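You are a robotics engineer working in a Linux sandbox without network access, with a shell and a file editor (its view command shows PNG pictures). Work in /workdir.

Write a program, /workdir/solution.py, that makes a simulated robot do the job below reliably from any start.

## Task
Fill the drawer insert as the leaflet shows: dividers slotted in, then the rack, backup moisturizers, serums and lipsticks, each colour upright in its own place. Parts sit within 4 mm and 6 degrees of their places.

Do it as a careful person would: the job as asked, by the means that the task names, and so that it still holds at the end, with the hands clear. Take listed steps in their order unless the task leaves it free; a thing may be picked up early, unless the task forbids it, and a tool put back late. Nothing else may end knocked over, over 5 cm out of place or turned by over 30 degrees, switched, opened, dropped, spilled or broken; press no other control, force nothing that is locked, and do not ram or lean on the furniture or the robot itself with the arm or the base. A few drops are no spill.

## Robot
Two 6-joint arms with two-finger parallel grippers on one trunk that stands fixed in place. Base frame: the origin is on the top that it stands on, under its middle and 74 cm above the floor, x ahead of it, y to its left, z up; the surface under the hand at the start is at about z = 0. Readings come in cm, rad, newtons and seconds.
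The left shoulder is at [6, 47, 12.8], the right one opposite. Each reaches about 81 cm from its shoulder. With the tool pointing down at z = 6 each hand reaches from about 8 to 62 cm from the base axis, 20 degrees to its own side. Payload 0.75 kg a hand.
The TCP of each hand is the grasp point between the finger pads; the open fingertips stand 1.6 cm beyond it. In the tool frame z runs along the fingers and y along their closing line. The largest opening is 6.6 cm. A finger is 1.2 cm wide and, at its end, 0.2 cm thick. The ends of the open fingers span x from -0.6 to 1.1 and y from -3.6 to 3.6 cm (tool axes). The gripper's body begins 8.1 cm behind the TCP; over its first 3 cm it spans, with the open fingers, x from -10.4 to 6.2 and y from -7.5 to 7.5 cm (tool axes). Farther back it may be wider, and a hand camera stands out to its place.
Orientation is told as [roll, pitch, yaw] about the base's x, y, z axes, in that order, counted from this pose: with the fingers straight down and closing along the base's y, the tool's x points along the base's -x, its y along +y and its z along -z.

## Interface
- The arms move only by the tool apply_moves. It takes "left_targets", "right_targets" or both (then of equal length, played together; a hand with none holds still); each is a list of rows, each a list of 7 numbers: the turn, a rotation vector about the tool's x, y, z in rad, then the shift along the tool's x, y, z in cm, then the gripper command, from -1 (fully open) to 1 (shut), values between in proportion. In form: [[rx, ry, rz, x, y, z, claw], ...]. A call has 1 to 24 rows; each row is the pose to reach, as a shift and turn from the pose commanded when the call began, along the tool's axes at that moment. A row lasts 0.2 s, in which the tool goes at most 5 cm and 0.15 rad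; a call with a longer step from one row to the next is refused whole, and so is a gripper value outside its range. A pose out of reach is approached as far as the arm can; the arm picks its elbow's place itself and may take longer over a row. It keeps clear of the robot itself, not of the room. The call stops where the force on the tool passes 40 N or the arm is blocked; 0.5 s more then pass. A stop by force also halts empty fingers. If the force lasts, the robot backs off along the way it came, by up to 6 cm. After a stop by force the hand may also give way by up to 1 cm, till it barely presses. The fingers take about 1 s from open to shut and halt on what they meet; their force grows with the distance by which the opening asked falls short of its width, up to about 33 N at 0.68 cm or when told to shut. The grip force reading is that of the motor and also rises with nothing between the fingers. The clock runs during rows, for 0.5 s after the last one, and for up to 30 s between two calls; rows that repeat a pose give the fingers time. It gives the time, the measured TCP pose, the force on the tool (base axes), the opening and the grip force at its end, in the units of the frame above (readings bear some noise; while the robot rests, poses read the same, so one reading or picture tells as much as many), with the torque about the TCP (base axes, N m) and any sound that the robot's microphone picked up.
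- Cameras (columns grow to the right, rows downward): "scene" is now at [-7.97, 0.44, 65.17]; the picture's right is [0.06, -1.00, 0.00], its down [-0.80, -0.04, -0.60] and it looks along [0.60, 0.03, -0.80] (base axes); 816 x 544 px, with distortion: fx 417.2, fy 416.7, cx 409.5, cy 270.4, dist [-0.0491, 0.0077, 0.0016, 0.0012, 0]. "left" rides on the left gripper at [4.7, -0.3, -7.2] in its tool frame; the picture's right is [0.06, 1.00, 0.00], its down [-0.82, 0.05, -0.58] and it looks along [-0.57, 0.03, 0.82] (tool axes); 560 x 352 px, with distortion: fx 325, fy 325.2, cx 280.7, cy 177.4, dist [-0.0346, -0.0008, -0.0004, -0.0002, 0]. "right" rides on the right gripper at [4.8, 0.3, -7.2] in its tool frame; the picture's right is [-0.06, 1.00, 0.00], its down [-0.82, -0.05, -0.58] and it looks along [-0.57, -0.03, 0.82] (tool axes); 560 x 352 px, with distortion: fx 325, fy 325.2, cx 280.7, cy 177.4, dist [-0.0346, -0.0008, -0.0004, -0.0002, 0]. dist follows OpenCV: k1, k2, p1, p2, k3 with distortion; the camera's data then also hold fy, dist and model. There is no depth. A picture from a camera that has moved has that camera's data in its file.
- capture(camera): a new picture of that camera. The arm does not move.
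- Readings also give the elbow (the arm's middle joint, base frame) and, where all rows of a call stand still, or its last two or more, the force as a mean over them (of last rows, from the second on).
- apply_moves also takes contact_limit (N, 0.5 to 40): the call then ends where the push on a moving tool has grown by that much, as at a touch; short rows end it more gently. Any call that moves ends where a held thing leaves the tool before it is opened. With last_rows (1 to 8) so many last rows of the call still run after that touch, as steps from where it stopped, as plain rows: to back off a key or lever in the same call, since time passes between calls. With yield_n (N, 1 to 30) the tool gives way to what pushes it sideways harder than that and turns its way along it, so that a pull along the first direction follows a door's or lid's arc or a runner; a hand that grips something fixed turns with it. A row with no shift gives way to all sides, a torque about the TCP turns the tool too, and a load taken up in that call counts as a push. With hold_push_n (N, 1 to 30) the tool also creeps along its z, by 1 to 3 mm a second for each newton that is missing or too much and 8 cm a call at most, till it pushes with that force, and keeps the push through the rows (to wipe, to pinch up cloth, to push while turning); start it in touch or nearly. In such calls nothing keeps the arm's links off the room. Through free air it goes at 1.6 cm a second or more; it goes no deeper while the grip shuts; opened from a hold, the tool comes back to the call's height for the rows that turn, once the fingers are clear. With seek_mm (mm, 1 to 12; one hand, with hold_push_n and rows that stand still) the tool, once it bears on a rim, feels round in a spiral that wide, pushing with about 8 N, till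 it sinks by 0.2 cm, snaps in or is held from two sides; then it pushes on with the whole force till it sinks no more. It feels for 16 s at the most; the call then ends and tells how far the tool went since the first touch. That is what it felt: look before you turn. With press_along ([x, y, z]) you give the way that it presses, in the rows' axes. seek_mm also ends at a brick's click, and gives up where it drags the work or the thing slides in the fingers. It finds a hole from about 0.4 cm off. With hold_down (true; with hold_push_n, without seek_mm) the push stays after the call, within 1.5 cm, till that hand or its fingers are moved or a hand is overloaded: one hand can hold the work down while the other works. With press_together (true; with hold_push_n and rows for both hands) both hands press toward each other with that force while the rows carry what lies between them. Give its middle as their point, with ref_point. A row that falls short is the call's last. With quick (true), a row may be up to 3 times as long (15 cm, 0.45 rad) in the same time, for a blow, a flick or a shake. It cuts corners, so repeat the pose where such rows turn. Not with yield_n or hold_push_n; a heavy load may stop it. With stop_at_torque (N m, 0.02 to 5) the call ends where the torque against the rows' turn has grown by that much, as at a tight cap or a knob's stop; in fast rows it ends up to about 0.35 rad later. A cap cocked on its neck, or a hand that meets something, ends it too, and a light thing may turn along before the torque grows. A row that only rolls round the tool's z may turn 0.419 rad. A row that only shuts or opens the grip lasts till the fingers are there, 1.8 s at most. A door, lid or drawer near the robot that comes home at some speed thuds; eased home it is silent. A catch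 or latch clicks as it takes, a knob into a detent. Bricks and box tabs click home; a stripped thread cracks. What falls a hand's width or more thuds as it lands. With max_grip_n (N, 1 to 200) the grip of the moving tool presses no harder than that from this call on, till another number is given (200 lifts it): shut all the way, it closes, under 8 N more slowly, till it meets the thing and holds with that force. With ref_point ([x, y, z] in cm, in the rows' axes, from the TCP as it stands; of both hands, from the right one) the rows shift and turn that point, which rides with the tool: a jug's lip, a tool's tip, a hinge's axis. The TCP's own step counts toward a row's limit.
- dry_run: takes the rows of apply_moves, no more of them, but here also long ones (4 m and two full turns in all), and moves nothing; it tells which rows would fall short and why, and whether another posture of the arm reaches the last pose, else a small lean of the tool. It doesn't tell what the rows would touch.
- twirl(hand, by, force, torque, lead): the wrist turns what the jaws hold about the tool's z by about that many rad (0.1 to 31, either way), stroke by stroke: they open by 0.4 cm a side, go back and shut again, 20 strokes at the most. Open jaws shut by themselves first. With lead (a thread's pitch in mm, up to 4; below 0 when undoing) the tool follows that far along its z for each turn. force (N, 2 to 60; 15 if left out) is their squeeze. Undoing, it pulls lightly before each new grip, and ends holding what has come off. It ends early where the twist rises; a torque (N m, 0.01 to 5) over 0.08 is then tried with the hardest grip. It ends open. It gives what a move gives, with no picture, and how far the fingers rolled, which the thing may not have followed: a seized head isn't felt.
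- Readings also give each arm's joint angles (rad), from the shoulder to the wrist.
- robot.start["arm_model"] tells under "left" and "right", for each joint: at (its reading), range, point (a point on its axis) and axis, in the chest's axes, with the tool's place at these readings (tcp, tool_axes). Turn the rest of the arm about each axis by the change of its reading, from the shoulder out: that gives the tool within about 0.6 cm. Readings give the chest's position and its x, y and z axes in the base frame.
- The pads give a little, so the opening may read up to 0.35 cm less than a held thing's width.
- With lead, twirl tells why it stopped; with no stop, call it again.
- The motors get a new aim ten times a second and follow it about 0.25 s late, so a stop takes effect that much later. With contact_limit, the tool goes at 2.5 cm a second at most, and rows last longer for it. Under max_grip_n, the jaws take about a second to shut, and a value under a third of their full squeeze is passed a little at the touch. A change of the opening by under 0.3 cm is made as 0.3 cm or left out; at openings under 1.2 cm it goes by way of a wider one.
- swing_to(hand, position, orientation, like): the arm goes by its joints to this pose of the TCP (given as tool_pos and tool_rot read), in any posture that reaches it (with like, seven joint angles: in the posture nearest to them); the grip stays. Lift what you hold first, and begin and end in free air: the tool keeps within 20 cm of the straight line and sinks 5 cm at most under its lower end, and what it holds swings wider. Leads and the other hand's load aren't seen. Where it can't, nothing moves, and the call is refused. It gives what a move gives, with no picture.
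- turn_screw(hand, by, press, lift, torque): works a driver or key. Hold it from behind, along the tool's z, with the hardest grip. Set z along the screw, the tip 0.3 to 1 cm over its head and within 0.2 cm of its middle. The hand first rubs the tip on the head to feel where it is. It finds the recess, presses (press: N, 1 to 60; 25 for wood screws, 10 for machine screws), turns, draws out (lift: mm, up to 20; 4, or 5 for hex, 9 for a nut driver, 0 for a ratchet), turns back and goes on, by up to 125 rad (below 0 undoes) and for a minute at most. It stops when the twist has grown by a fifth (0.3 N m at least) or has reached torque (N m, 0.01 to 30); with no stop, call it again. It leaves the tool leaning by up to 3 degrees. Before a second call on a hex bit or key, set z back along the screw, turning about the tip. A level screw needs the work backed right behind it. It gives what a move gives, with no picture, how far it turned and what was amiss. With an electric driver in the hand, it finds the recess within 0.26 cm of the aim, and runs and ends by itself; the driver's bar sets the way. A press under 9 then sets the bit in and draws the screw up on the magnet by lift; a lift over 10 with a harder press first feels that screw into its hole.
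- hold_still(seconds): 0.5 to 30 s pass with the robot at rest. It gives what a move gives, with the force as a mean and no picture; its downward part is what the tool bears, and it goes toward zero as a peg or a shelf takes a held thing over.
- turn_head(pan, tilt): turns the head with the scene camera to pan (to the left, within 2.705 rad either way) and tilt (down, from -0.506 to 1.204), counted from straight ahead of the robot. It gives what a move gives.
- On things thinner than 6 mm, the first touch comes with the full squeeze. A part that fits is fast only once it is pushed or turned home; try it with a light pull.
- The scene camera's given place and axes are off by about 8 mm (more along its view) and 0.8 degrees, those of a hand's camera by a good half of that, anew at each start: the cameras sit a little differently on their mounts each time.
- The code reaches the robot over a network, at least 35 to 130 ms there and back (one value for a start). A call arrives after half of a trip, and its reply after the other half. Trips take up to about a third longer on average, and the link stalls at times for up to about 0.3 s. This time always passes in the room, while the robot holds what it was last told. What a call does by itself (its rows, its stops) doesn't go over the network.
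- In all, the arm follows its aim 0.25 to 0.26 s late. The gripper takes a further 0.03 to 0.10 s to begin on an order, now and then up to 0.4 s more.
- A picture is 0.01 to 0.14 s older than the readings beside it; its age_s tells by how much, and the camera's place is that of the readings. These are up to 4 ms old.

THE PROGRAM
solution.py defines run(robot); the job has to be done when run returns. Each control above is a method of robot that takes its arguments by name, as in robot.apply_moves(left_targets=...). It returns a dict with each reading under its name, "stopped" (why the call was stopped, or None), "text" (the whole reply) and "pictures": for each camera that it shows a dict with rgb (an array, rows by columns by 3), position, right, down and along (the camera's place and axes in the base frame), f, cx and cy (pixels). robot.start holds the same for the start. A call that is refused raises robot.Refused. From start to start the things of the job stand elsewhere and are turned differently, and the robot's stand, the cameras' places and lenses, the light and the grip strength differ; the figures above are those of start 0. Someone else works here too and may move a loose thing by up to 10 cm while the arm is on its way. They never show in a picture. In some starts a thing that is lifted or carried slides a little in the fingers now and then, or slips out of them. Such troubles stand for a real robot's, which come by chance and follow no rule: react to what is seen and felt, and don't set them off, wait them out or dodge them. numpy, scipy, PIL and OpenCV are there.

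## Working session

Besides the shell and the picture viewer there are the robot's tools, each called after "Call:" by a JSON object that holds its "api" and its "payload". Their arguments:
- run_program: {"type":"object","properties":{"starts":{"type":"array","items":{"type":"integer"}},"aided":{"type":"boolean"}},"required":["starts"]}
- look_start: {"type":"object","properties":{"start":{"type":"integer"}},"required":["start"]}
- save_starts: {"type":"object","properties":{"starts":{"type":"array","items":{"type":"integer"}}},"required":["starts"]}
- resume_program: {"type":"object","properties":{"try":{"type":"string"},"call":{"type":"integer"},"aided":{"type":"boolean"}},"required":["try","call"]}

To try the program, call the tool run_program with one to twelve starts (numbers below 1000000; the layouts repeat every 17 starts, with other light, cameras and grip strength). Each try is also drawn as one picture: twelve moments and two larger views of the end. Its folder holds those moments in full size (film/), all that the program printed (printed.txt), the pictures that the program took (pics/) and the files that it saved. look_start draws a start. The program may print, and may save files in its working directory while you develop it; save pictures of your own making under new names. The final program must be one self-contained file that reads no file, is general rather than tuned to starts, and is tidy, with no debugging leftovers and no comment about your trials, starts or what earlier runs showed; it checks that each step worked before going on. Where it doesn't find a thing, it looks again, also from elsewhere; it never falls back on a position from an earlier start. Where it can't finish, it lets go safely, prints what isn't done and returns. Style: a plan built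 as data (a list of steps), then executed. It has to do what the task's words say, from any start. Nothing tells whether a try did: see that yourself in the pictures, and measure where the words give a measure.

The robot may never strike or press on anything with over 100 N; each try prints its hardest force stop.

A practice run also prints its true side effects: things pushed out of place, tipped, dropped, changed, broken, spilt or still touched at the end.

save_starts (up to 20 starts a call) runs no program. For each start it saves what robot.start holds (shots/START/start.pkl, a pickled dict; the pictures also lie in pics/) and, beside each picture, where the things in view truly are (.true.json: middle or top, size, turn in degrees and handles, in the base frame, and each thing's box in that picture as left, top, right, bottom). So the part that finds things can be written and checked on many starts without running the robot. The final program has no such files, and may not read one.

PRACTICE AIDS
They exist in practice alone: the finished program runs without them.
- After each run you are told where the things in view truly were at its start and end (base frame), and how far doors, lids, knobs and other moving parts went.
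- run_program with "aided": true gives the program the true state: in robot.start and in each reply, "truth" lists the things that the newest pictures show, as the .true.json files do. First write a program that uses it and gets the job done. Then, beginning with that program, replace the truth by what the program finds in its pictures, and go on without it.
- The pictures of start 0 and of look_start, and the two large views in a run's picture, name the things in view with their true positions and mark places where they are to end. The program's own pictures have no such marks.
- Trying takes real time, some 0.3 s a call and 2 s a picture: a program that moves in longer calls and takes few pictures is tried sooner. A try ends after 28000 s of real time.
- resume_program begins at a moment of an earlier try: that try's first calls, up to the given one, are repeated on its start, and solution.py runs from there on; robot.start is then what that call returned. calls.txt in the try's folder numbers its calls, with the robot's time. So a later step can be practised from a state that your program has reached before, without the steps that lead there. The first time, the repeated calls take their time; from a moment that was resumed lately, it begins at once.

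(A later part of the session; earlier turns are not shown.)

Call:
{"api": "run_program", "payload": {"starts": [0,1,2,3,4,5,8,10], "aided": true}}

```text
start 0: the program ran to its end; ended at 922 s after 489 calls; force stops 0; side effects: none; picture: runs/022_start0/film.png
truly, at the start (base frame, cm): drawer insert middle [39.7, 5.4, 2.8], turned -90.0 degrees; long divider middle [25.2, 5.4, 2.3], turned -90.0 degrees; long divider middle [21.8, 5.4, 2.3], turned -90.0 degrees; short divider middle [43.6, -14.1, 2.3], turned 0.0 degrees; short divider middle [43.6, -17.6, 2.3], turned 0.0 degrees; short divider middle [43.6, -21.1, 2.3], turned 0.0 degrees; backup moisturizer middle [35.3, 29.7, 3.3], turned -59.0 degrees; backup moisturizer middle [35.9, 39.2, 3.3], turned -147.0 degrees; backup moisturizer middle [42.0, 47.9, 3.3], turned -84.0 degrees; backup moisturizer middle [24.0, 45.5, 3.3], turned 75.0 degrees; face serum middle [11.9, 31.0, 1.8], turned 88.0 degrees; face serum middle [29.5, 25.4, 5.4], turned -83.0 degrees; face serum middle [34.6, 48.8, 5.4], turned -82.0 degrees; face serum middle [21.3, 38.8, 5.4], turned -89.0 degrees; lipstick rack middle [34.4, -38.0, 3.0], turned 30.0 degrees; lipstick middle [12.9, -0.7, 3.7], turned 45.0 degrees
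truly, at the end (base frame, cm): drawer insert middle [40.0, 5.5, 2.8], turned -90.0 degrees; long divider middle [36.8, 5.6, 3.2], turned -90.0 degrees; long divider middle [42.8, 5.5, 3.2], turned -90.0 degrees; short divider middle [42.7, 12.6, 3.2], turned 0.0 degrees; short divider middle [42.7, 5.5, 3.2], turned 0.0 degrees; short divider middle [42.7, -1.5, 3.2], turned 0.0 degrees; backup moisturizer middle [35.3, 29.7, 3.3], turned -59.0 degrees; backup moisturizer middle [35.9, 39.2, 3.3], turned -147.0 degrees; backup moisturizer middle [42.0, 47.9, 3.3], turned -84.0 degrees; backup moisturizer middle [24.0, 45.5, 3.3], turned 75.0 degrees; face serum middle [11.9, 31.0, 1.8], turned 88.0 degrees; face serum middle [29.5, 25.4, 5.4], turned -83.0 degrees; face serum middle [34.6, 48.8, 5.4], turned -82.0 degrees; face serum middle [21.3, 38.8, 5.4], turned -89.0 degrees; lipstick rack middle [33.1, 5.4, 3.9], turned 90.0 degrees; lipstick middle [12.9, -0.7, 3.7], turned 45.0 degrees
missing []
short divider: not in sight where it was: short divider 1
short divider: not in sight where it was: short divider 1
short divider: not in sight where it was: short divider 1
short divider: the short divider 2 is no longer in the fingers
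The insert is filled.

start 1: the program ran to its end; ended at 914 s after 518 calls; force stops 0; side effects: none; picture: runs/022_start1/film.png
truly, at the start (base frame, cm): drawer insert middle [39.7, 5.4, 2.8], turned -90.0 degrees; long divider middle [25.2, 5.4, 2.3], turned -90.0 degrees; long divider middle [21.8, 5.4, 2.3], turned -90.0 degrees; short divider middle [43.6, -14.1, 2.3], turned 0.0 degrees; short divider middle [43.6, -17.6, 2.3], turned 0.0 degrees; short divider middle [43.6, -21.1, 2.3], turned 0.0 degrees; backup moisturizer middle [37.9, 27.6, 3.3], turned -117.0 degrees; backup moisturizer middle [36.6, 46.6, 3.3], turned 123.0 degrees; backup moisturizer middle [37.7, 36.8, 3.3], turned -81.0 degrees; backup moisturizer middle [47.1, 27.4, 3.3], turned -63.0 degrees; face serum middle [24.1, 34.6, 5.4], turned -1.0 degrees; face serum middle [29.5, 25.4, 5.4], turned -83.0 degrees; face serum middle [46.4, 47.0, 5.4], turned -145.0 degrees; face serum middle [11.0, 23.6, 4.5], turned 17.0 degrees; lipstick rack middle [36.9, -34.4, 3.0], turned 0.0 degrees; lipstick middle [15.2, 9.5, 3.7], turned 80.0 degrees
truly, at the end (base frame, cm): drawer insert middle [40.1, 5.0, 2.8], turned -90.0 degrees; long divider middle [42.9, 5.0, 3.2], turned -90.0 degrees; long divider middle [36.9, 5.0, 3.2], turned 90.0 degrees; short divider middle [42.8, 12.0, 3.2], turned 0.0 degrees; short divider middle [42.8, -2.1, 3.2], turned 0.0 degrees; short divider middle [42.8, 4.9, 3.2], turned 0.0 degrees; backup moisturizer middle [37.9, 27.6, 3.3], turned -117.0 degrees; backup moisturizer middle [36.6, 46.6, 3.3], turned 123.0 degrees; backup moisturizer middle [37.7, 36.8, 3.3], turned -81.0 degrees; backup moisturizer middle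 [47.1, 27.4, 3.3], turned -63.0 degrees; face serum middle [24.1, 34.6, 5.4], turned -1.0 degrees; face serum middle [29.5, 25.4, 5.4], turned -83.0 degrees; face serum middle [46.4, 47.0, 5.4], turned -145.0 degrees; face serum middle [11.0, 23.6, 4.5], turned 17.0 degrees; lipstick rack middle [33.2, 5.0, 3.9], turned 90.0 degrees; lipstick middle [15.2, 9.5, 3.7], turned 80.0 degrees
missing []
long divider: the long divider 2 is no longer in the fingers
The insert is filled.

start 2: the program ran to its end; ended at 1500 s after 623 calls; force stops 0; side effects: none; picture: runs/022_start2/film.png
truly, at the start (base frame, cm): drawer insert middle [39.0, 5.2, 2.8], turned -90.0 degrees; long divider middle [24.5, 5.2, 2.3], turned -90.0 degrees; long divider middle [21.1, 5.2, 2.3], turned -90.0 degrees; short divider middle [43.0, -14.2, 2.3], turned 0.0 degrees; short divider middle [43.0, -17.7, 2.3], turned 0.0 degrees; short divider middle [43.0, -21.2, 2.3], turned 0.0 degrees; backup moisturizer middle [22.7, 48.4, 3.3], turned 40.0 degrees; backup moisturizer middle [44.4, 48.2, 3.3], turned 39.0 degrees; backup moisturizer middle [40.7, 37.5, 3.3], turned 136.0 degrees; backup moisturizer middle [46.3, 27.3, 3.3], turned -63.0 degrees; face serum middle [29.5, 40.4, 5.4], turned -72.0 degrees; face serum middle [36.2, 26.0, 5.4], turned 116.0 degrees; face serum middle [35.0, 48.3, 5.4], turned -111.0 degrees; face serum middle [19.5, 39.3, 5.4], turned 33.0 degrees; lipstick rack middle [36.4, -34.6, 3.0], turned 0.0 degrees; lipstick middle [24.3, -26.3, 4.6], turned -51.0 degrees
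truly, at the end (base frame, cm): drawer insert middle [39.2, 5.1, 2.8], turned -90.0 degrees; long divider middle [36.0, 5.1, 3.2], turned -90.0 degrees; long divider middle [42.0, 5.1, 3.2], turned -90.0 degrees; short divider middle [41.8, 12.2, 3.2], turned 0.0 degrees; short divider middle [21.2, -5.0, 2.3], turned -90.0 degrees; short divider middle [43.0, -21.2, 2.3], turned 0.0 degrees; backup moisturizer middle [22.7, 48.5, 3.3], turned 40.0 degrees; backup moisturizer middle [44.4, 48.2, 3.3], turned 39.0 degrees; backup moisturizer middle [40.8, 37.6, 3.3], turned 136.0 degrees; backup moisturizer middle [46.3, 27.3, 3.3], turned -63.0 degrees; face serum middle [29.5, 40.4, 5.4], turned -72.0 degrees; face serum middle [36.2, 26.1, 5.4], turned 116.0 degrees; face serum middle [35.0, 48.4, 5.4], turned -111.0 degrees; face serum middle [19.5, 39.4, 5.4], turned 33.0 degrees; lipstick rack middle [36.4, -34.5, 3.0], turned 0.0 degrees; lipstick middle [24.4, -26.3, 4.6], turned -51.0 degrees
missing []
short divider: not in sight where it was: short divider 3
short divider: not in sight where it was: short divider 3
short divider: the short divider 3 does not go in
short divider: not in sight where it was: short divider 2
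short divider: not in sight where it was: short divider 1
short divider: not in sight where it was: short divider 1
short divider: not in sight where it was: short divider 2
short divider: not in sight where it was: short divider 1
short divider: not in sight where it was: short divider 2
short divider: not in sight where it was: short divider 1
short divider: not in sight where it was: short divider 1
short divider: not in sight where it was: short divider 2
short divider: not in sight where it was: short divider 1
short divider: not in sight where it was: short divider 2
Not done: short divider, short divider, rack

start 3: the program ran to its end; ended at 1034 s after 553 calls; force stops 0; side effects: none; picture: runs/022_start3/film.png
truly, at the start (base frame, cm): drawer insert middle [39.7, 5.4, 2.8], turned -90.0 degrees; long divider middle [25.2, 5.4, 2.3], turned -90.0 degrees; long divider middle [21.8, 5.4, 2.3], turned -90.0 degrees; short divider middle [43.6, -14.1, 2.3], turned 0.0 degrees; short divider middle [43.6, -17.6, 2.3], turned 0.0 degrees; short divider middle [43.6, -21.1, 2.3], turned 0.0 degrees; backup moisturizer middle [23.6, 47.8, 3.3], turned 9.0 degrees; backup moisturizer middle [37.7, 30.5, 3.3], turned 9.0 degrees; backup moisturizer middle [42.1, 47.6, 3.3], turned -87.0 degrees; backup moisturizer middle [41.1, 38.0, 3.3], turned -92.0 degrees; face serum middle [13.5, 26.3, 1.8], turned -91.0 degrees; face serum middle [44.3, 25.8, 5.4], turned 167.0 degrees; face serum middle [31.6, 44.8, 5.4], turned -118.0 degrees; face serum middle [15.7, 18.8, 4.5], turned 167.0 degrees; lipstick rack middle [28.6, -36.0, 3.0], turned -6.0 degrees; lipstick middle [25.5, -21.5, 4.6], turned -10.0 degrees
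truly, at the end (base frame, cm): drawer insert middle [42.3, 7.4, 2.8], turned -85.0 degrees; long divider middle [39.1, 7.1, 3.2], turned -85.0 degrees; long divider middle [45.1, 7.7, 3.2], turned -84.0 degrees; short divider middle [44.2, 14.8, 3.2], turned 5.0 degrees; short divider middle [44.9, 7.7, 3.2], turned 5.0 degrees; short divider middle [45.1, 0.6, 4.6], turned -174.0 degrees; backup moisturizer middle [23.6, 47.8, 3.3], turned 9.0 degrees; backup moisturizer middle [37.7, 30.5, 3.3], turned 9.0 degrees; backup moisturizer middle [42.1, 47.6, 3.3], turned -87.0 degrees; backup moisturizer middle [41.1, 38.0, 3.3], turned -92.0 degrees; face serum middle [13.5, 26.3, 1.8], turned -91.0 degrees; face serum middle [44.3, 25.8, 5.4], turned 168.0 degrees; face serum middle [31.6, 44.8, 5.4], turned -118.0 degrees; face serum middle [15.7, 18.8, 4.5], turned 167.0 degrees; lipstick rack middle [28.6, -36.0, 3.0], turned -6.0 degrees; lipstick middle [25.5, -21.5, 4.6], turned -10.0 degrees
missing []
short divider: the short divider 3 is no longer in the fingers
short divider: the short divider 3 has shifted too far in the fingers
short divider: there is no place to set the short divider 3 down
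short divider: there is no place to set the short divider 3 down
short divider: there is no place to set the short divider 3 down
short divider: there is no place to set the short divider 3 down
short divider: there is no place to set the short divider 3 down
short divider: there is no place to set the short divider 3 down
short divider: there is no place to set the short divider 3 down
short divider: there is no place to set the short divider 3 down
short divider: there is no place to set the short divider 3 down
short divider: there is no place to set the short divider 3 down
there is no place to set the short divider 3 down
Not done: short divider, rack

start 4: the program ran to its end; ended at 4671 s after 2298 calls; force stops 1, the hardest at 40 N; side effects: none; picture: runs/022_start4/film.png
truly, at the start (base frame, cm): drawer insert middle [39.7, 0.4, 2.8], turned -90.0 degrees; long divider middle [25.2, 0.4, 2.3], turned -90.0 degrees; long divider middle [21.8, 0.4, 2.3], turned -90.0 degrees; short divider middle [43.6, -19.1, 2.3], turned 0.0 degrees; short divider middle [43.6, -22.6, 2.3], turned 0.0 degrees; short divider middle [43.6, -26.1, 2.3], turned 0.0 degrees; backup moisturizer middle [37.9, 22.6, 3.3], turned -117.0 degrees; backup moisturizer middle [28.6, 43.3, 3.3], turned -29.0 degrees; backup moisturizer middle [42.2, 43.6, 3.3], turned -145.0 degrees; backup moisturizer middle [47.1, 22.4, 3.3], turned -63.0 degrees; face serum middle [24.2, 36.2, 5.4], turned -77.0 degrees; face serum middle [29.3, 20.3, 5.4], turned 96.0 degrees; face serum middle [36.4, 31.9, 5.4], turned -48.0 degrees; face serum middle [23.2, 22.2, 5.4], turned 101.0 degrees; lipstick rack middle [36.9, -39.4, 3.0], turned 0.0 degrees; lipstick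 middle [16.8, -14.5, 3.7], turned -81.0 degrees
truly, at the end (base frame, cm): drawer insert middle [45.2, 10.6, 2.8], turned -67.0 degrees; long divider middle [42.2, 9.5, 3.2], turned -67.0 degrees; long divider middle [47.7, 11.8, 3.2], turned -67.0 degrees; short divider middle [44.8, 18.2, 3.2], turned 23.0 degrees; short divider middle [22.1, 11.9, 2.3], turned -90.0 degrees; short divider middle [47.6, 11.7, 3.2], turned 23.0 degrees; backup moisturizer middle [36.4, 26.0, 3.3], turned -128.0 degrees; backup moisturizer middle [28.6, 43.6, 3.3], turned -29.0 degrees; backup moisturizer middle [42.1, 43.9, 3.3], turned -145.0 degrees; backup moisturizer middle [44.9, 29.7, 3.3], turned -66.0 degrees; face serum middle [24.2, 36.5, 5.4], turned -77.0 degrees; face serum middle [28.2, 21.0, 5.4], turned 95.0 degrees; face serum middle [36.4, 32.2, 5.4], turned -47.0 degrees; face serum middle [23.2, 22.5, 5.4], turned 101.0 degrees; lipstick rack middle [37.0, -39.1, 3.0], turned 0.0 degrees; lipstick middle [16.8, -14.5, 3.7], turned -81.0 degrees
missing []
short divider: not in sight where it was: white jar
short divider: the short divider 3 is no longer in the fingers
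short divider: the short divider 3 does not go in
short divider: the short divider 3 does not go in
short divider: the short divider 3 does not go in
short divider: the short divider 3 does not go in
short divider: not in sight where it was: green jar
short divider: the short divider 3 does not go in
short divider: the short divider 3 does not go in
short divider: the short divider 3 does not go in
short divider: the short divider 3 has shifted too far in the fingers
short divider: no clear way for the left arm
short divider: no clear way for the left arm
short divider: the right arm was stopped: stopped in row 19 (right hand): the force on the tool passed its limit at 40 N (the readings are from after the stop); the commanded pose is now the measured one
Not done: short divider, rack

start 5: the program ran to its end; ended at 1367 s after 886 calls; force stops 0; side effects: none; picture: runs/022_start5/film.png
truly, at the start (base frame, cm): drawer insert middle [39.7, 5.4, 2.8], turned -90.0 degrees; long divider middle [25.2, 5.4, 2.3], turned -90.0 degrees; long divider middle [21.8, 5.4, 2.3], turned -90.0 degrees; short divider middle [43.6, -14.1, 2.3], turned 0.0 degrees; short divider middle [43.6, -17.6, 2.3], turned 0.0 degrees; short divider middle [43.6, -21.1, 2.3], turned 0.0 degrees; backup moisturizer middle [28.7, 48.5, 3.3], turned 164.0 degrees; backup moisturizer middle [40.5, 37.5, 3.3], turned 23.0 degrees; backup moisturizer middle [20.5, 43.8, 3.3], turned 163.0 degrees; backup moisturizer middle [47.1, 27.4, 3.3], turned -63.0 degrees; face serum middle [28.9, 39.2, 5.4], turned -69.0 degrees; face serum middle [29.5, 25.4, 5.4], turned -83.0 degrees; face serum middle [39.0, 45.4, 5.4], turned 99.0 degrees; face serum middle [20.4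, 29.7, 5.4], turned -85.0 degrees; lipstick rack middle [36.9, -34.4, 3.0], turned 0.0 degrees; lipstick middle [24.9, -26.5, 4.6], turned -141.0 degrees
truly, at the end (base frame, cm): drawer insert middle [39.8, 5.5, 2.8], turned -90.0 degrees; long divider middle [36.6, 5.5, 3.2], turned -90.0 degrees; long divider middle [42.6, 5.5, 3.2], turned -90.0 degrees; short divider middle [42.5, 12.6, 3.2], turned 0.0 degrees; short divider middle [42.5, 5.5, 3.2], turned 0.0 degrees; short divider middle [42.5, -1.6, 3.2], turned 0.0 degrees; backup moisturizer middle [28.7, 48.5, 3.3], turned 164.0 degrees; backup moisturizer middle [40.5, 37.5, 3.3], turned 23.0 degrees; backup moisturizer middle [20.5, 43.8, 3.3], turned 163.0 degrees; backup moisturizer middle [47.1, 27.4, 3.3], turned -63.0 degrees; face serum middle [28.9, 39.2, 5.4], turned -69.0 degrees; face serum middle [29.5, 25.4, 5.4], turned -83.0 degrees; face serum middle [39.0, 45.4, 5.4], turned 99.0 degrees; face serum middle [20.4, 29.7, 5.4], turned -85.0 degrees; lipstick rack middle [32.8, 5.5, 3.9], turned 90.0 degrees; lipstick middle [24.9, -26.5, 4.6], turned -141.0 degrees
missing []
long divider: the left arm was stopped: stopped in row 5 (left hand): the held thing left the tool; the commanded pose is now the measured one
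long divider: the long divider 1 is no longer in the fingers
short divider: not in sight where it was: purple lipstick
rack: the fingers missed the rack
rack: not in sight where it was: pink lipstick
rack: not in sight where it was: teal serum
rack: the fingers missed the rack
rack: the fingers missed the rack
rack: the fingers missed the rack
rack: the fingers missed the rack
rack: the fingers missed the rack
The insert is filled.

start 8: the program ran to its end; ended at 974 s after 544 calls; force stops 0; side effects: none; picture: runs/022_start8/film.png
truly, at the start (base frame, cm): drawer insert middle [39.7, 5.4, 2.8], turned -90.0 degrees; long divider middle [25.2, 5.4, 2.3], turned -90.0 degrees; long divider middle [21.8, 5.4, 2.3], turned -90.0 degrees; short divider middle [43.6, -14.1, 2.3], turned 0.0 degrees; short divider middle [43.6, -17.6, 2.3], turned 0.0 degrees; short divider middle [43.6, -21.1, 2.3], turned 0.0 degrees; backup moisturizer middle [44.3, 29.8, 3.3], turned -60.0 degrees; backup moisturizer middle [46.9, 36.6, 3.3], turned -99.0 degrees; backup moisturizer middle [37.7, 36.8, 3.3], turned -81.0 degrees; backup moisturizer middle [41.2, 47.1, 3.3], turned -36.0 degrees; face serum middle [27.9, 37.3, 5.4], turned 77.0 degrees; face serum middle [35.1, 26.3, 5.4], turned 85.0 degrees; face serum middle [25.1, 48.4, 5.4], turned -1.0 degrees; face serum middle [12.6, 16.4, 4.5], turned -87.0 degrees; lipstick rack middle [31.4, -40.6, 2.8], turned -163.0 degrees; lipstick middle [14.8, 5.7, 1.0], turned 92.0 degrees
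truly, at the end (base frame, cm): drawer insert middle [39.8, 5.3, 2.8], turned -90.0 degrees; long divider middle [36.6, 5.4, 3.2], turned -90.0 degrees; long divider middle [42.6, 5.4, 3.2], turned -90.0 degrees; short divider middle [42.5, 12.4, 3.2], turned 0.0 degrees; short divider middle [42.5, 5.3, 3.2], turned 0.0 degrees; short divider middle [42.5, -1.8, 3.2], turned 0.0 degrees; backup moisturizer middle [44.3, 29.8, 3.3], turned -60.0 degrees; backup moisturizer middle [46.9, 36.6, 3.3], turned -99.0 degrees; backup moisturizer middle [37.7, 36.8, 3.3], turned -81.0 degrees; backup moisturizer middle [41.2, 47.1, 3.3], turned -36.0 degrees; face serum middle [27.9, 37.3, 5.4], turned 77.0 degrees; face serum middle [35.1, 26.3, 5.4], turned 85.0 degrees; face serum middle [25.1, 48.4, 5.4], turned -1.0 degrees; face serum middle [12.6, 16.4, 4.5], turned -87.0 degrees; lipstick rack middle [32.9, 5.3, 3.9], turned -90.0 degrees; lipstick middle [14.8, 5.7, 1.0], turned 92.0 degrees
missing []
short divider: the short divider 3 is no longer in the fingers
The insert is filled.

start 10: the program ran to its end; ended at 862 s after 477 calls; force stops 0; side effects: none; picture: runs/022_start10/film.png
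truly, at the start (base frame, cm): drawer insert middle [39.7, 5.4, 2.8], turned -90.0 degrees; long divider middle [25.2, 5.4, 2.3], turned -90.0 degrees; long divider middle [21.8, 5.4, 2.3], turned -90.0 degrees; short divider middle [43.6, -14.1, 2.3], turned 0.0 degrees; short divider middle [43.6, -17.6, 2.3], turned 0.0 degrees; short divider middle [43.6, -21.1, 2.3], turned 0.0 degrees; backup moisturizer middle [37.9, 27.6, 3.3], turned -117.0 degrees; backup moisturizer middle [31.8, 50.3, 3.1], turned -116.0 degrees; backup moisturizer middle [37.7, 36.8, 3.3], turned -81.0 degrees; backup moisturizer middle [47.1, 27.4, 3.3], turned -63.0 degrees; face serum middle [12.9, 28.7, 1.8], turned -92.0 degrees; face serum middle [29.5, 25.4, 5.4], turned -83.0 degrees; face serum middle [22.6, 48.8, 5.4], turned -140.0 degrees; face serum middle [8.2, 12.3, 4.5], turned 164.0 degrees; lipstick rack middle [36.9, -34.4, 3.0], turned 0.0 degrees; lipstick middle [15.8, 1.4, 3.7], turned -25.0 degrees
truly, at the end (base frame, cm): drawer insert middle [39.9, 5.4, 2.8], turned -90.0 degrees; long divider middle [36.7, 5.5, 3.2], turned -90.0 degrees; long divider middle [42.7, 5.5, 3.2], turned -90.0 degrees; short divider middle [42.6, 12.5, 3.2], turned 0.0 degrees; short divider middle [42.7, -1.6, 3.2], turned 0.0 degrees; short divider middle [42.6, 5.4, 3.2], turned 0.0 degrees; backup moisturizer middle [37.9, 27.6, 3.3], turned -117.0 degrees; backup moisturizer middle [31.8, 50.3, 3.1], turned -116.0 degrees; backup moisturizer middle [37.7, 36.8, 3.3], turned -81.0 degrees; backup moisturizer middle [47.1, 27.4, 3.3], turned -63.0 degrees; face serum middle [12.9, 28.7, 1.8], turned -92.0 degrees; face serum middle [29.5, 25.4, 5.4], turned -83.0 degrees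; face serum middle [22.6, 48.8, 5.4], turned -140.0 degrees; face serum middle [8.2, 12.3, 4.5], turned 164.0 degrees; lipstick rack middle [33.1, 5.4, 3.9], turned 91.0 degrees; lipstick middle [15.8, 1.4, 3.7], turned -25.0 degrees
missing []
short divider: the short divider 2 is no longer in the fingers
The insert is filled.
```

```bash
cd /workdir; cat dev/n.sh; grep -E "HARNESS|TROUBLE|ASTRAY|SEARCH (short|WAY)|CHECKP" runs/022_start2/notes.txt | cut -c1-170 | head -90
```

```text
#!/bin/bash
# n.sh RUN FROM TO [grep -v pattern]
awk -v a=$2 -v b=$3 '{n=substr($1,2)+0} n>=a&&n<=b' /workdir/runs/$1/notes.txt | grep -v -E "\] (PIC|move|ATTEMPT${4:+|$4})" | sed 's/long divider /LD/g; s/short divider /SD/g;s/  */ /g; s/\[ /[/g; s/ \]/]/g; s/REPORT //; s/belief-truth/b-t/; s/ sd \[[^]]*\]//; s/off seat/off/; s/\([^0-9]\)0\./\1./g' | cut -c1-200
[56] SEARCH WAY insert [2894.4 1935.4]
[57] SEARCH short holder False [0.  0.  1.4] tilt 0 sup 0.15 [-42. -51.]
[57] SEARCH short divider 1 False [0.  0.  1.4] tilt 0 sup 0.35 [ 65.  51.  41.  36.  28.  10.   7.   1.  -2.  -2.  -2.  -2.  -4. -10. -10. -14. -14. -16. -19. -22. -24.]
[57] SEARCH short divider 2 True [ 43.243 -20.942   2.317] tilt 0 sup 0.73 [ 74.  67. -11. -15. -16.]
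[57] SEARCH short divider 3 False [0.  0.  1.4] tilt 0 sup 0.34 [ 62.  56.  35.  33.  27.   1.   1.  -0.  -0.  -0.  -3.  -6.  -7.  -9. -12. -12. -12. -17. -24. -25. -26.]
[57] SEARCH WAY short divider 2 [245.7 229.9]
[57] CHECKPOINT survey cpu 100.697
[58] SEARCH short holder True [ 43.297 -17.473   2.299] tilt 0 sup 0.71 [84. 38.]
[58] SEARCH short divider 1 True [ 43.556 -17.715   2.224] tilt 9 sup 0.77 [29. 24. 20. 19. 14. 13.]
[58] SEARCH short divider 3 True [ 43.182 -14.083   2.91 ] tilt 13 sup 0.90 [35. 30. 26. 17. 16. 14. 13.  7.  8.]
[79] SEARCH WAY short divider 1 [122.1  84.2]
[86] SEARCH WAY short divider 3 [290.7 324.6]
[86] CHECKPOINT long divider cpu 109.941
[100] HARNESS {5}
[128] CHECKPOINT long divider cpu 182.121
[171] CHECKPOINT short divider cpu 199.5
[176] TROUBLE not in sight where it was: short divider 3
[176] CHECKPOINT short divider cpu 212.915
[185] SEARCH WAY short divider 3 [208.  179.3]
[189] TROUBLE not in sight where it was: short divider 3
[189] CHECKPOINT short divider cpu 228.291
[198] SEARCH WAY short divider 3 [79.4 51.3]
[326] TROUBLE the short divider 3 does not go in
[326] CHECKPOINT short divider cpu 547.97
[393] CHECKPOINT short divider cpu 588.118
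[397] TROUBLE not in sight where it was: short divider 2
[397] CHECKPOINT short divider cpu 598.347
[409] SEARCH short divider 2 True [ 43.24  -20.845   2.297] tilt 0 sup 0.51 [ 89.  87.  86.  81.  79.  77.  75. -10.]
[416] SEARCH WAY short divider 2 [149.7 121.5]
[420] TROUBLE not in sight where it was: short divider 1
[420] CHECKPOINT short divider cpu 614.378
[429] SEARCH WAY short divider 1 [100.5  73.2]
[433] TROUBLE not in sight where it was: short divider 1
[433] CHECKPOINT short divider cpu 625.541
[442] SEARCH WAY short divider 1 [97.1 61.4]
[446] TROUBLE not in sight where it was: short divider 2
[446] CHECKPOINT short divider cpu 636.861
[457] SEARCH short divider 2 True [ 43.224 -20.841   2.295] tilt 0 sup 0.51 [87. 83. 81. 78. 77. 74. 70. -9.]
[464] SEARCH WAY short divider 2 [152.3 124. ]
[468] TROUBLE not in sight where it was: short divider 1
[468] CHECKPOINT short divider cpu 652.849
[477] SEARCH WAY short divider 1 [76.4 40. ]
[481] TROUBLE not in sight where it was: short divider 2
[481] CHECKPOINT short divider cpu 664.177
[492] SEARCH short divider 2 True [ 43.233 -20.841   2.301] tilt 0 sup 0.50 [85. 81. 80. 74. 73. 73. 72. -8.]
[499] SEARCH WAY short divider 2 [204.7 176. ]
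[503] TROUBLE not in sight where it was: short divider 1
[503] CHECKPOINT short divider cpu 678.498
[512] SEARCH WAY short divider 1 [78.4 34.4]
[516] TROUBLE not in sight where it was: short divider 1
[516] CHECKPOINT short divider cpu 689.248
[525] SEARCH WAY short divider 1 [96.5 59.1]
[529] TROUBLE not in sight where it was: short divider 2
[529] CHECKPOINT short divider cpu 700.695
[540] SEARCH short divider 2 True [ 43.242 -20.842   2.296] tilt 0 sup 0.50 [86. 79. 79. 78. 78. 72. 71. -8.]
[547] SEARCH WAY short divider 2 [118.7  94.2]
[551] TROUBLE not in sight where it was: short divider 1
[551] CHECKPOINT short divider cpu 717.403
[562] SEARCH short divider 1 True [ 43.18  -17.433   2.388] tilt 2 sup 0.52 [78. 74. 72. 71. 59. 57. 57. -4.]
[569] SEARCH WAY short divider 1 [ 96.5 127.5]
[573] TROUBLE not in sight where it was: short divider 2
[573] CHECKPOINT short divider cpu 734.72
[582] SEARCH WAY short divider 2 [109.3  78.5]
[620] CHECKPOINT end cpu 757.585
```

```bash
cd /workdir && dev/n.sh 022_start2 0 200 | head -120; grep "ATTEMPT short holder" runs/022_start2/notes.txt; cat dev/pp.py
```

```text
[6] SEARCH mat [34.861 5.782] .676
[6] SEARCH insert True [40.01 5.939 2.601] tilt 1 sup .72 [294.]
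[7] DRY left every row is in reach
[11] FINGERS left (np.float64(.625378028918213), 235)
[13] FINGERS left (np.float64(.572673505807485), 234)
[15] FINGERS left (np.float64(.6644503218578651), 223)
[15] SEARCH CALIBRATE left .575 414 2.055 [.003 . -. .005 .017 .028]
[16] DRY left every row is in reach
[18] SEARCH CALIBRATE left .789 561 3.295 [.002 .004 . .009 .015 .029]
[19] DRY left every row is in reach
[21] SEARCH CALIBRATE left .498 465 2.703 [.002 -.001 .001 .017 .019 .029]
[22] DRY left every row is in reach
[25] DRY left every row is in reach
[28] DRY left every row is in reach
[32] DRY right every row is in reach
[36] FINGERS right (np.float64(.6620665644742546), 234)
[38] FINGERS right (np.float64(.5541397590301255), 233)
[40] FINGERS right (np.float64(.7365384974956128), 216)
[40] SEARCH CALIBRATE right .676 492 1.299 [.003 -.001 -.001 .017 -.027 -.023]
[41] DRY right every row is in reach
[43] SEARCH CALIBRATE right .667 537 1.359 [.001 -.002 -.001 .022 -.022 -.025]
[44] DRY right every row is in reach
[46] SEARCH CALIBRATE right .779 497 1.066 [-. -.003 -. .022 -.023 -.031]
[47] DRY right every row is in reach
[50] DRY right every row is in reach
[53] DRY right every row is in reach
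[56] SEARCH WAY insert [2894.4 1935.4]
[56] SEARCH BEARINGS [.538 .776 .505 .685 .663 .776] .665
[56] SEARCH LEVEL [.078 -.001 .002] [.221 .004 .005]
[57] SEARCH mat [34.779 5.256] .706
[57] SEARCH rack False [. . 2.075] tilt 0 sup .42 [158. 95. 89. 78. 67. 65. 52. 2. -9. -60.]
[57] SEARCH white jar True [22.518 48.674 3.495] tilt 3 sup .82 [107. 50. 45. 44. 18. 14. 6. -6. -10.]
[57] SEARCH blue jar True [44.357 48.605 3.111] tilt 1 sup .75 [77. 48. 37. 32.]
[57] SEARCH pink jar True [40.651 37.851 3.372] tilt 0 sup .86 [158. 65. 54. 52.]
[57] SEARCH green jar True [46.28 27.571 3.373] tilt 0 sup .69 [114. 49. 46. 43.]
[57] SEARCH long holder True [22.873 5.351 2.294] tilt 0 sup .78 [504. -67.]
[57] SEARCH short holder False [. . 1.4] tilt 0 sup .15 [-42. -51.]
[57] SEARCH LD1 True [24.584 5.372 2.295] tilt 0 sup .76 [229. 207. 86. 86. 74. 74.]
[57] SEARCH LD2 True [21.17 5.33 2.297] tilt 0 sup .77 [206. 89. 84. 79. 75.]
[57] SEARCH SD1 False [. . 1.4] tilt 0 sup .35 [65. 51. 41. 36. 28. 10. 7. 1. -2. -2. -2. -2. -4. -10. -10. -14. -14. -16. -19. -22. -24.]
[57] SEARCH SD2 True [43.243 -20.942 2.317] tilt 0 sup .73 [74. 67. -11. -15. -16.]
[57] SEARCH SD3 False [. . 1.4] tilt 0 sup .34 [62. 56. 35. 33. 27. 1. 1. -. -. -. -3. -6. -7. -9. -12. -12. -12. -17. -24. -25. -26.]
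[57] SEARCH brown serum True [29.417 40.658 5.437] tilt 0 sup .71 [57.]
[57] SEARCH black serum True [36.175 26.361 5.415] tilt 0 sup .70 [86. 21. 18. 13.]
[57] SEARCH yellow serum True [34.816 48.602 5.545] tilt 1 sup .71 [64. 21. 13.]
[57] SEARCH teal serum True [19.41 39.618 5.443] tilt 2 sup .61 [37.]
[57] SEARCH red lipstick True [24.561 -26.153 4.609] tilt 0 sup .72 [90.]
[57] SEARCH pink lipstick True [27.862 -17.146 4.626] tilt 0 sup .81 [88.]
[57] SEARCH orange lipstick True [31.775 -17.108 4.622] tilt 0 sup .84 [111.]
[57] SEARCH purple lipstick True [43.769 -41.631 3.711] tilt 0 sup .79 [37. 4.]
[57] SEARCH black lipstick True [34.075 -25.178 4.602] tilt 0 sup .84 [51. 13. 10.]
[57] SEARCH WAY SD2 [245.7 229.9]
[57] CHECKPOINT survey cpu 100.697
[58] SEARCH rack True [36.632 -34.411 2.975] tilt 0 sup .89 [117. 78. 76. 62. 61.]
[58] SEARCH short holder True [43.297 -17.473 2.299] tilt 0 sup .71 [84. 38.]
[58] SEARCH SD1 True [43.556 -17.715 2.224] tilt 9 sup .77 [29. 24. 20. 19. 14. 13.]
[58] SEARCH SD3 True [43.182 -14.083 2.91] tilt 13 sup .90 [35. 30. 26. 17. 16. 14. 13. 7. 8.]
[59] DRY right every row is in reach
[62] DRY right every row is in reach
[65] WATCH rack .22(294)/.71(330)/.92(140) all .56 moved 2.017
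[65] WATCH rack .23(365)/.71(331)/.92(141) all .53 moved 1.755
[66] DRY right every row is in reach
[69] DRY right every row is in reach
[72] WATCH short holder .64(159)/.85(99)/.63(64) all .61 moved 5.718
[72] WATCH short holder .67(158)/.86(101)/.61(61) all .62 moved 5.585
[73] DRY right every row is in reach
[76] DRY right every row is in reach
[79] WATCH SD1 .44(185)/.59(120)/.67(50) all .62 moved 3.499
[79] WATCH SD1 .46(191)/.62(118)/.71(43) all .62 moved 3.321
[79] SEARCH WAY SD1 [122.1 84.2]
[80] DRY right every row is in reach
[83] DRY right every row is in reach
[86] WATCH SD3 .74(193)/.62(120)/.59(64) all .68 moved 3.956
[86] WATCH SD3 .76(192)/.63(121)/.57(66) all .68 moved 3.533
[86] SEARCH WAY SD3 [290.7 324.6]
[86] CHECKPOINT LDcpu 109.941
[86] MOVE LD1 4.415 ('left', array([-.66, . , 2.45]), array([41.91 , 5.563, 1.739]))
[86] MOVE LD2 4.411 ('left', array([-.66, . , 2.45]), array([41.91 , 5.563, 1.739]))
[87] DRY left every row is in reach
[90] WATCH LD2 .30(116)/.94(100) all .72 moved 2.774
[90] WATCH LD2 .31(120)/.91(100) all .71 moved 2.796
[90] hover LD2 b-t [-.01 -.17 .06] true [21.1, 5.2, 2.3] -90.0 0 insert [39.0, 5.2, 2.8] -90.0
[91] SETTLE .163 6.231 [. . . . . .]
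[92] SETTLE .289 .238 [-1. -4. -1. -8. -2. 4.]
[93] SETTLE .032 .06 [-1. -3. -2. -7. -1. 2.]
[95] WATCH LD2 .58(357)/.88(83) all .73 moved 1.81
[95] WATCH LD2 .56(142)/.92(80) all .76 moved 1.719
[95] hover LD2 b-t [-.03 -.13 .05] true [21.1, 5.2, 2.3] -90.0 0 insert [39.0, 5.2, 2.8] -90.0
[95] SETTLE .08 .086 [-1. -3. -2. -7. -1. 2.]
[96] REACHED [.113 -.055 .115 -.001 -.005 .003]
[97] GRIPPED LD2 .3 [.053 .005 .075 .001 -.003 .003]
[100] WATCH LD2 .42(139)/.86(96) all .77 moved 1.307
[100] WATCH LD2 .42(140)/.86(96) all .77 moved 1.32
[100] lifted LD2 b-t [.04 -.09 -.03] true [20.9, 5.1, 6.8] -90.0 0 insert [39.0, 5.2, 2.8] -90.0
[100] HARNESS {5}
[101] DRY left every row is in reach
[102] POST now .247 .04
[102] POST [.153 .179 .181 .183 .19 .208 .212 .217 .217 .232 .248 .251]
[106] WATCH LD2 .43(140)/.36(110)/.67(97) all .66 moved 4.077
[106] WATCH LD2 .44(144)/.37(113)/.63(99) all .65 moved 3.001
[106] SLIPS (.0, -.25, .25)
[106] WATCH LD2 .42(142)/.37(113)/.65(97) all .65 moved .837
[106] WATCH LD2 .43(142)/.36(108)/.61(98) all .65 moved 1.539
[106] WATCH LD2 .42(144)/.37(109)/.62(99) all .65 moved 3.481
[106] WATCH LD2 .44(142)/.38(110)/.63(101) all .66 moved 3.505
[106] WATCH LD2 .45(142)/.37(110)/.62(99) all .65 moved 2.904
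[106] WATCH LD2 .42(141)/.36(107)/.61(99) all .65 moved 3.871
[106] WATCH LD2 .43(142)/.35(110)/.62(100) all .65 moved 4.582
[106] SLIPS (-.5, .5, -.75, .75, -1.0, 1.0)
[106] WATCH LD2 .43(143)/.36(112)/.64(97) all .65 moved .481
[106] WATCH LD2 .43(142)/.38(110)/.58(98) all .65 moved 6.388
[106] WATCH LD2 .39(140)/.17(118)/.15(99) all .60 moved 4.307
[106] WATCH LD2 .29(146)/.17(38)/.13(78) all .61 moved 2.585
[106] WATCH LD2 .16(80)/.14(112)/.27(76) all .60 moved 3.406
[106] WATCH LD2 .30(143)/.17(82)/.11(47) all .61 moved 1.528
[106] WATCH LD2 .19(89)/.21(88)/.25(44) all .61 moved 1.114
[106] WATCH LD2 .38(132)/.11(44)/.16(98) all .62 moved 2.166
[106] WATCH LD2 .32(116)/.11(132)/.15(92) all .58 moved 2.916
[106] WATCH LD2 .30(132)/.16(51)/.14(71) all .61 moved 1.281
[106] WATCH LD2 .18(83)/.12(93)/.25(70) all .60 moved 1.649
[57] ATTEMPT short holder [ 41.231 -35.371   2.3  ] [ 41.355 -35.795   2.572] 1.0 2.602 0.145 983 -0.046 -42.49
[57] ATTEMPT short holder [ 41.355 -35.795   2.572] [ 41.169 -35.953   2.396] 0.983 2.729 0.129 974 -0.189 -43.52
[58] ATTEMPT short holder [ 43.217 -17.516   2.3  ] [ 43.297 -17.473   2.299] 1.0 0.009 0.709 171 0.726 84.154
[58] ATTEMPT short holder [ 43.329 -14.114   2.3  ] [ 43.26  -13.958   2.3  ] 1.0 0.01 0.474 176 0.441 38.321
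"""pp.py RUN cols scale call... : tiles the pictures of those calls (hand pictures flipped) into v/a.png"""
import sys
exec(open('/workdir/dev/lib.py').read())
t=Try(sys.argv[1]);ims=[];sc=float(sys.argv[3])
for a in sys.argv[4:]:
    n,*crop=a.split(':');n=int(n)
    for c,p in t.reply(n)['pictures'].items():
        im=p['rgb'][...,::-1]
        if c!='scene': im=im[::-1,::-1]
        if crop: x0,y0,x1,y1=map(int,crop[0].split(','));im=im[y0:y1,x0:x1]
        k=sc*(float(crop[1]) if len(crop)>1 else 1)
        im=cv2.resize(np.ascontiguousarray(im),None,fx=k,fy=k,interpolation=cv2.INTER_CUBIC if k>1 else cv2.INTER_AREA)
        cv2.putText(im,f'{n}',(3,14),0,.5,(0,255,255),1);ims.append(im)
if os.path.exists('/workdir/v/a.png'): os.remove('/workdir/v/a.png')
tile(ims,int(sys.argv[2]),'/workdir/v/a.png')
```

```bash
cd /workdir && export OMP_NUM_THREADS=1 && python3 dev/pp.py 022_start2 3 1 49 52 55 61 64 75 57:100,50,660,402 18 21
```

```text
(no output)
```

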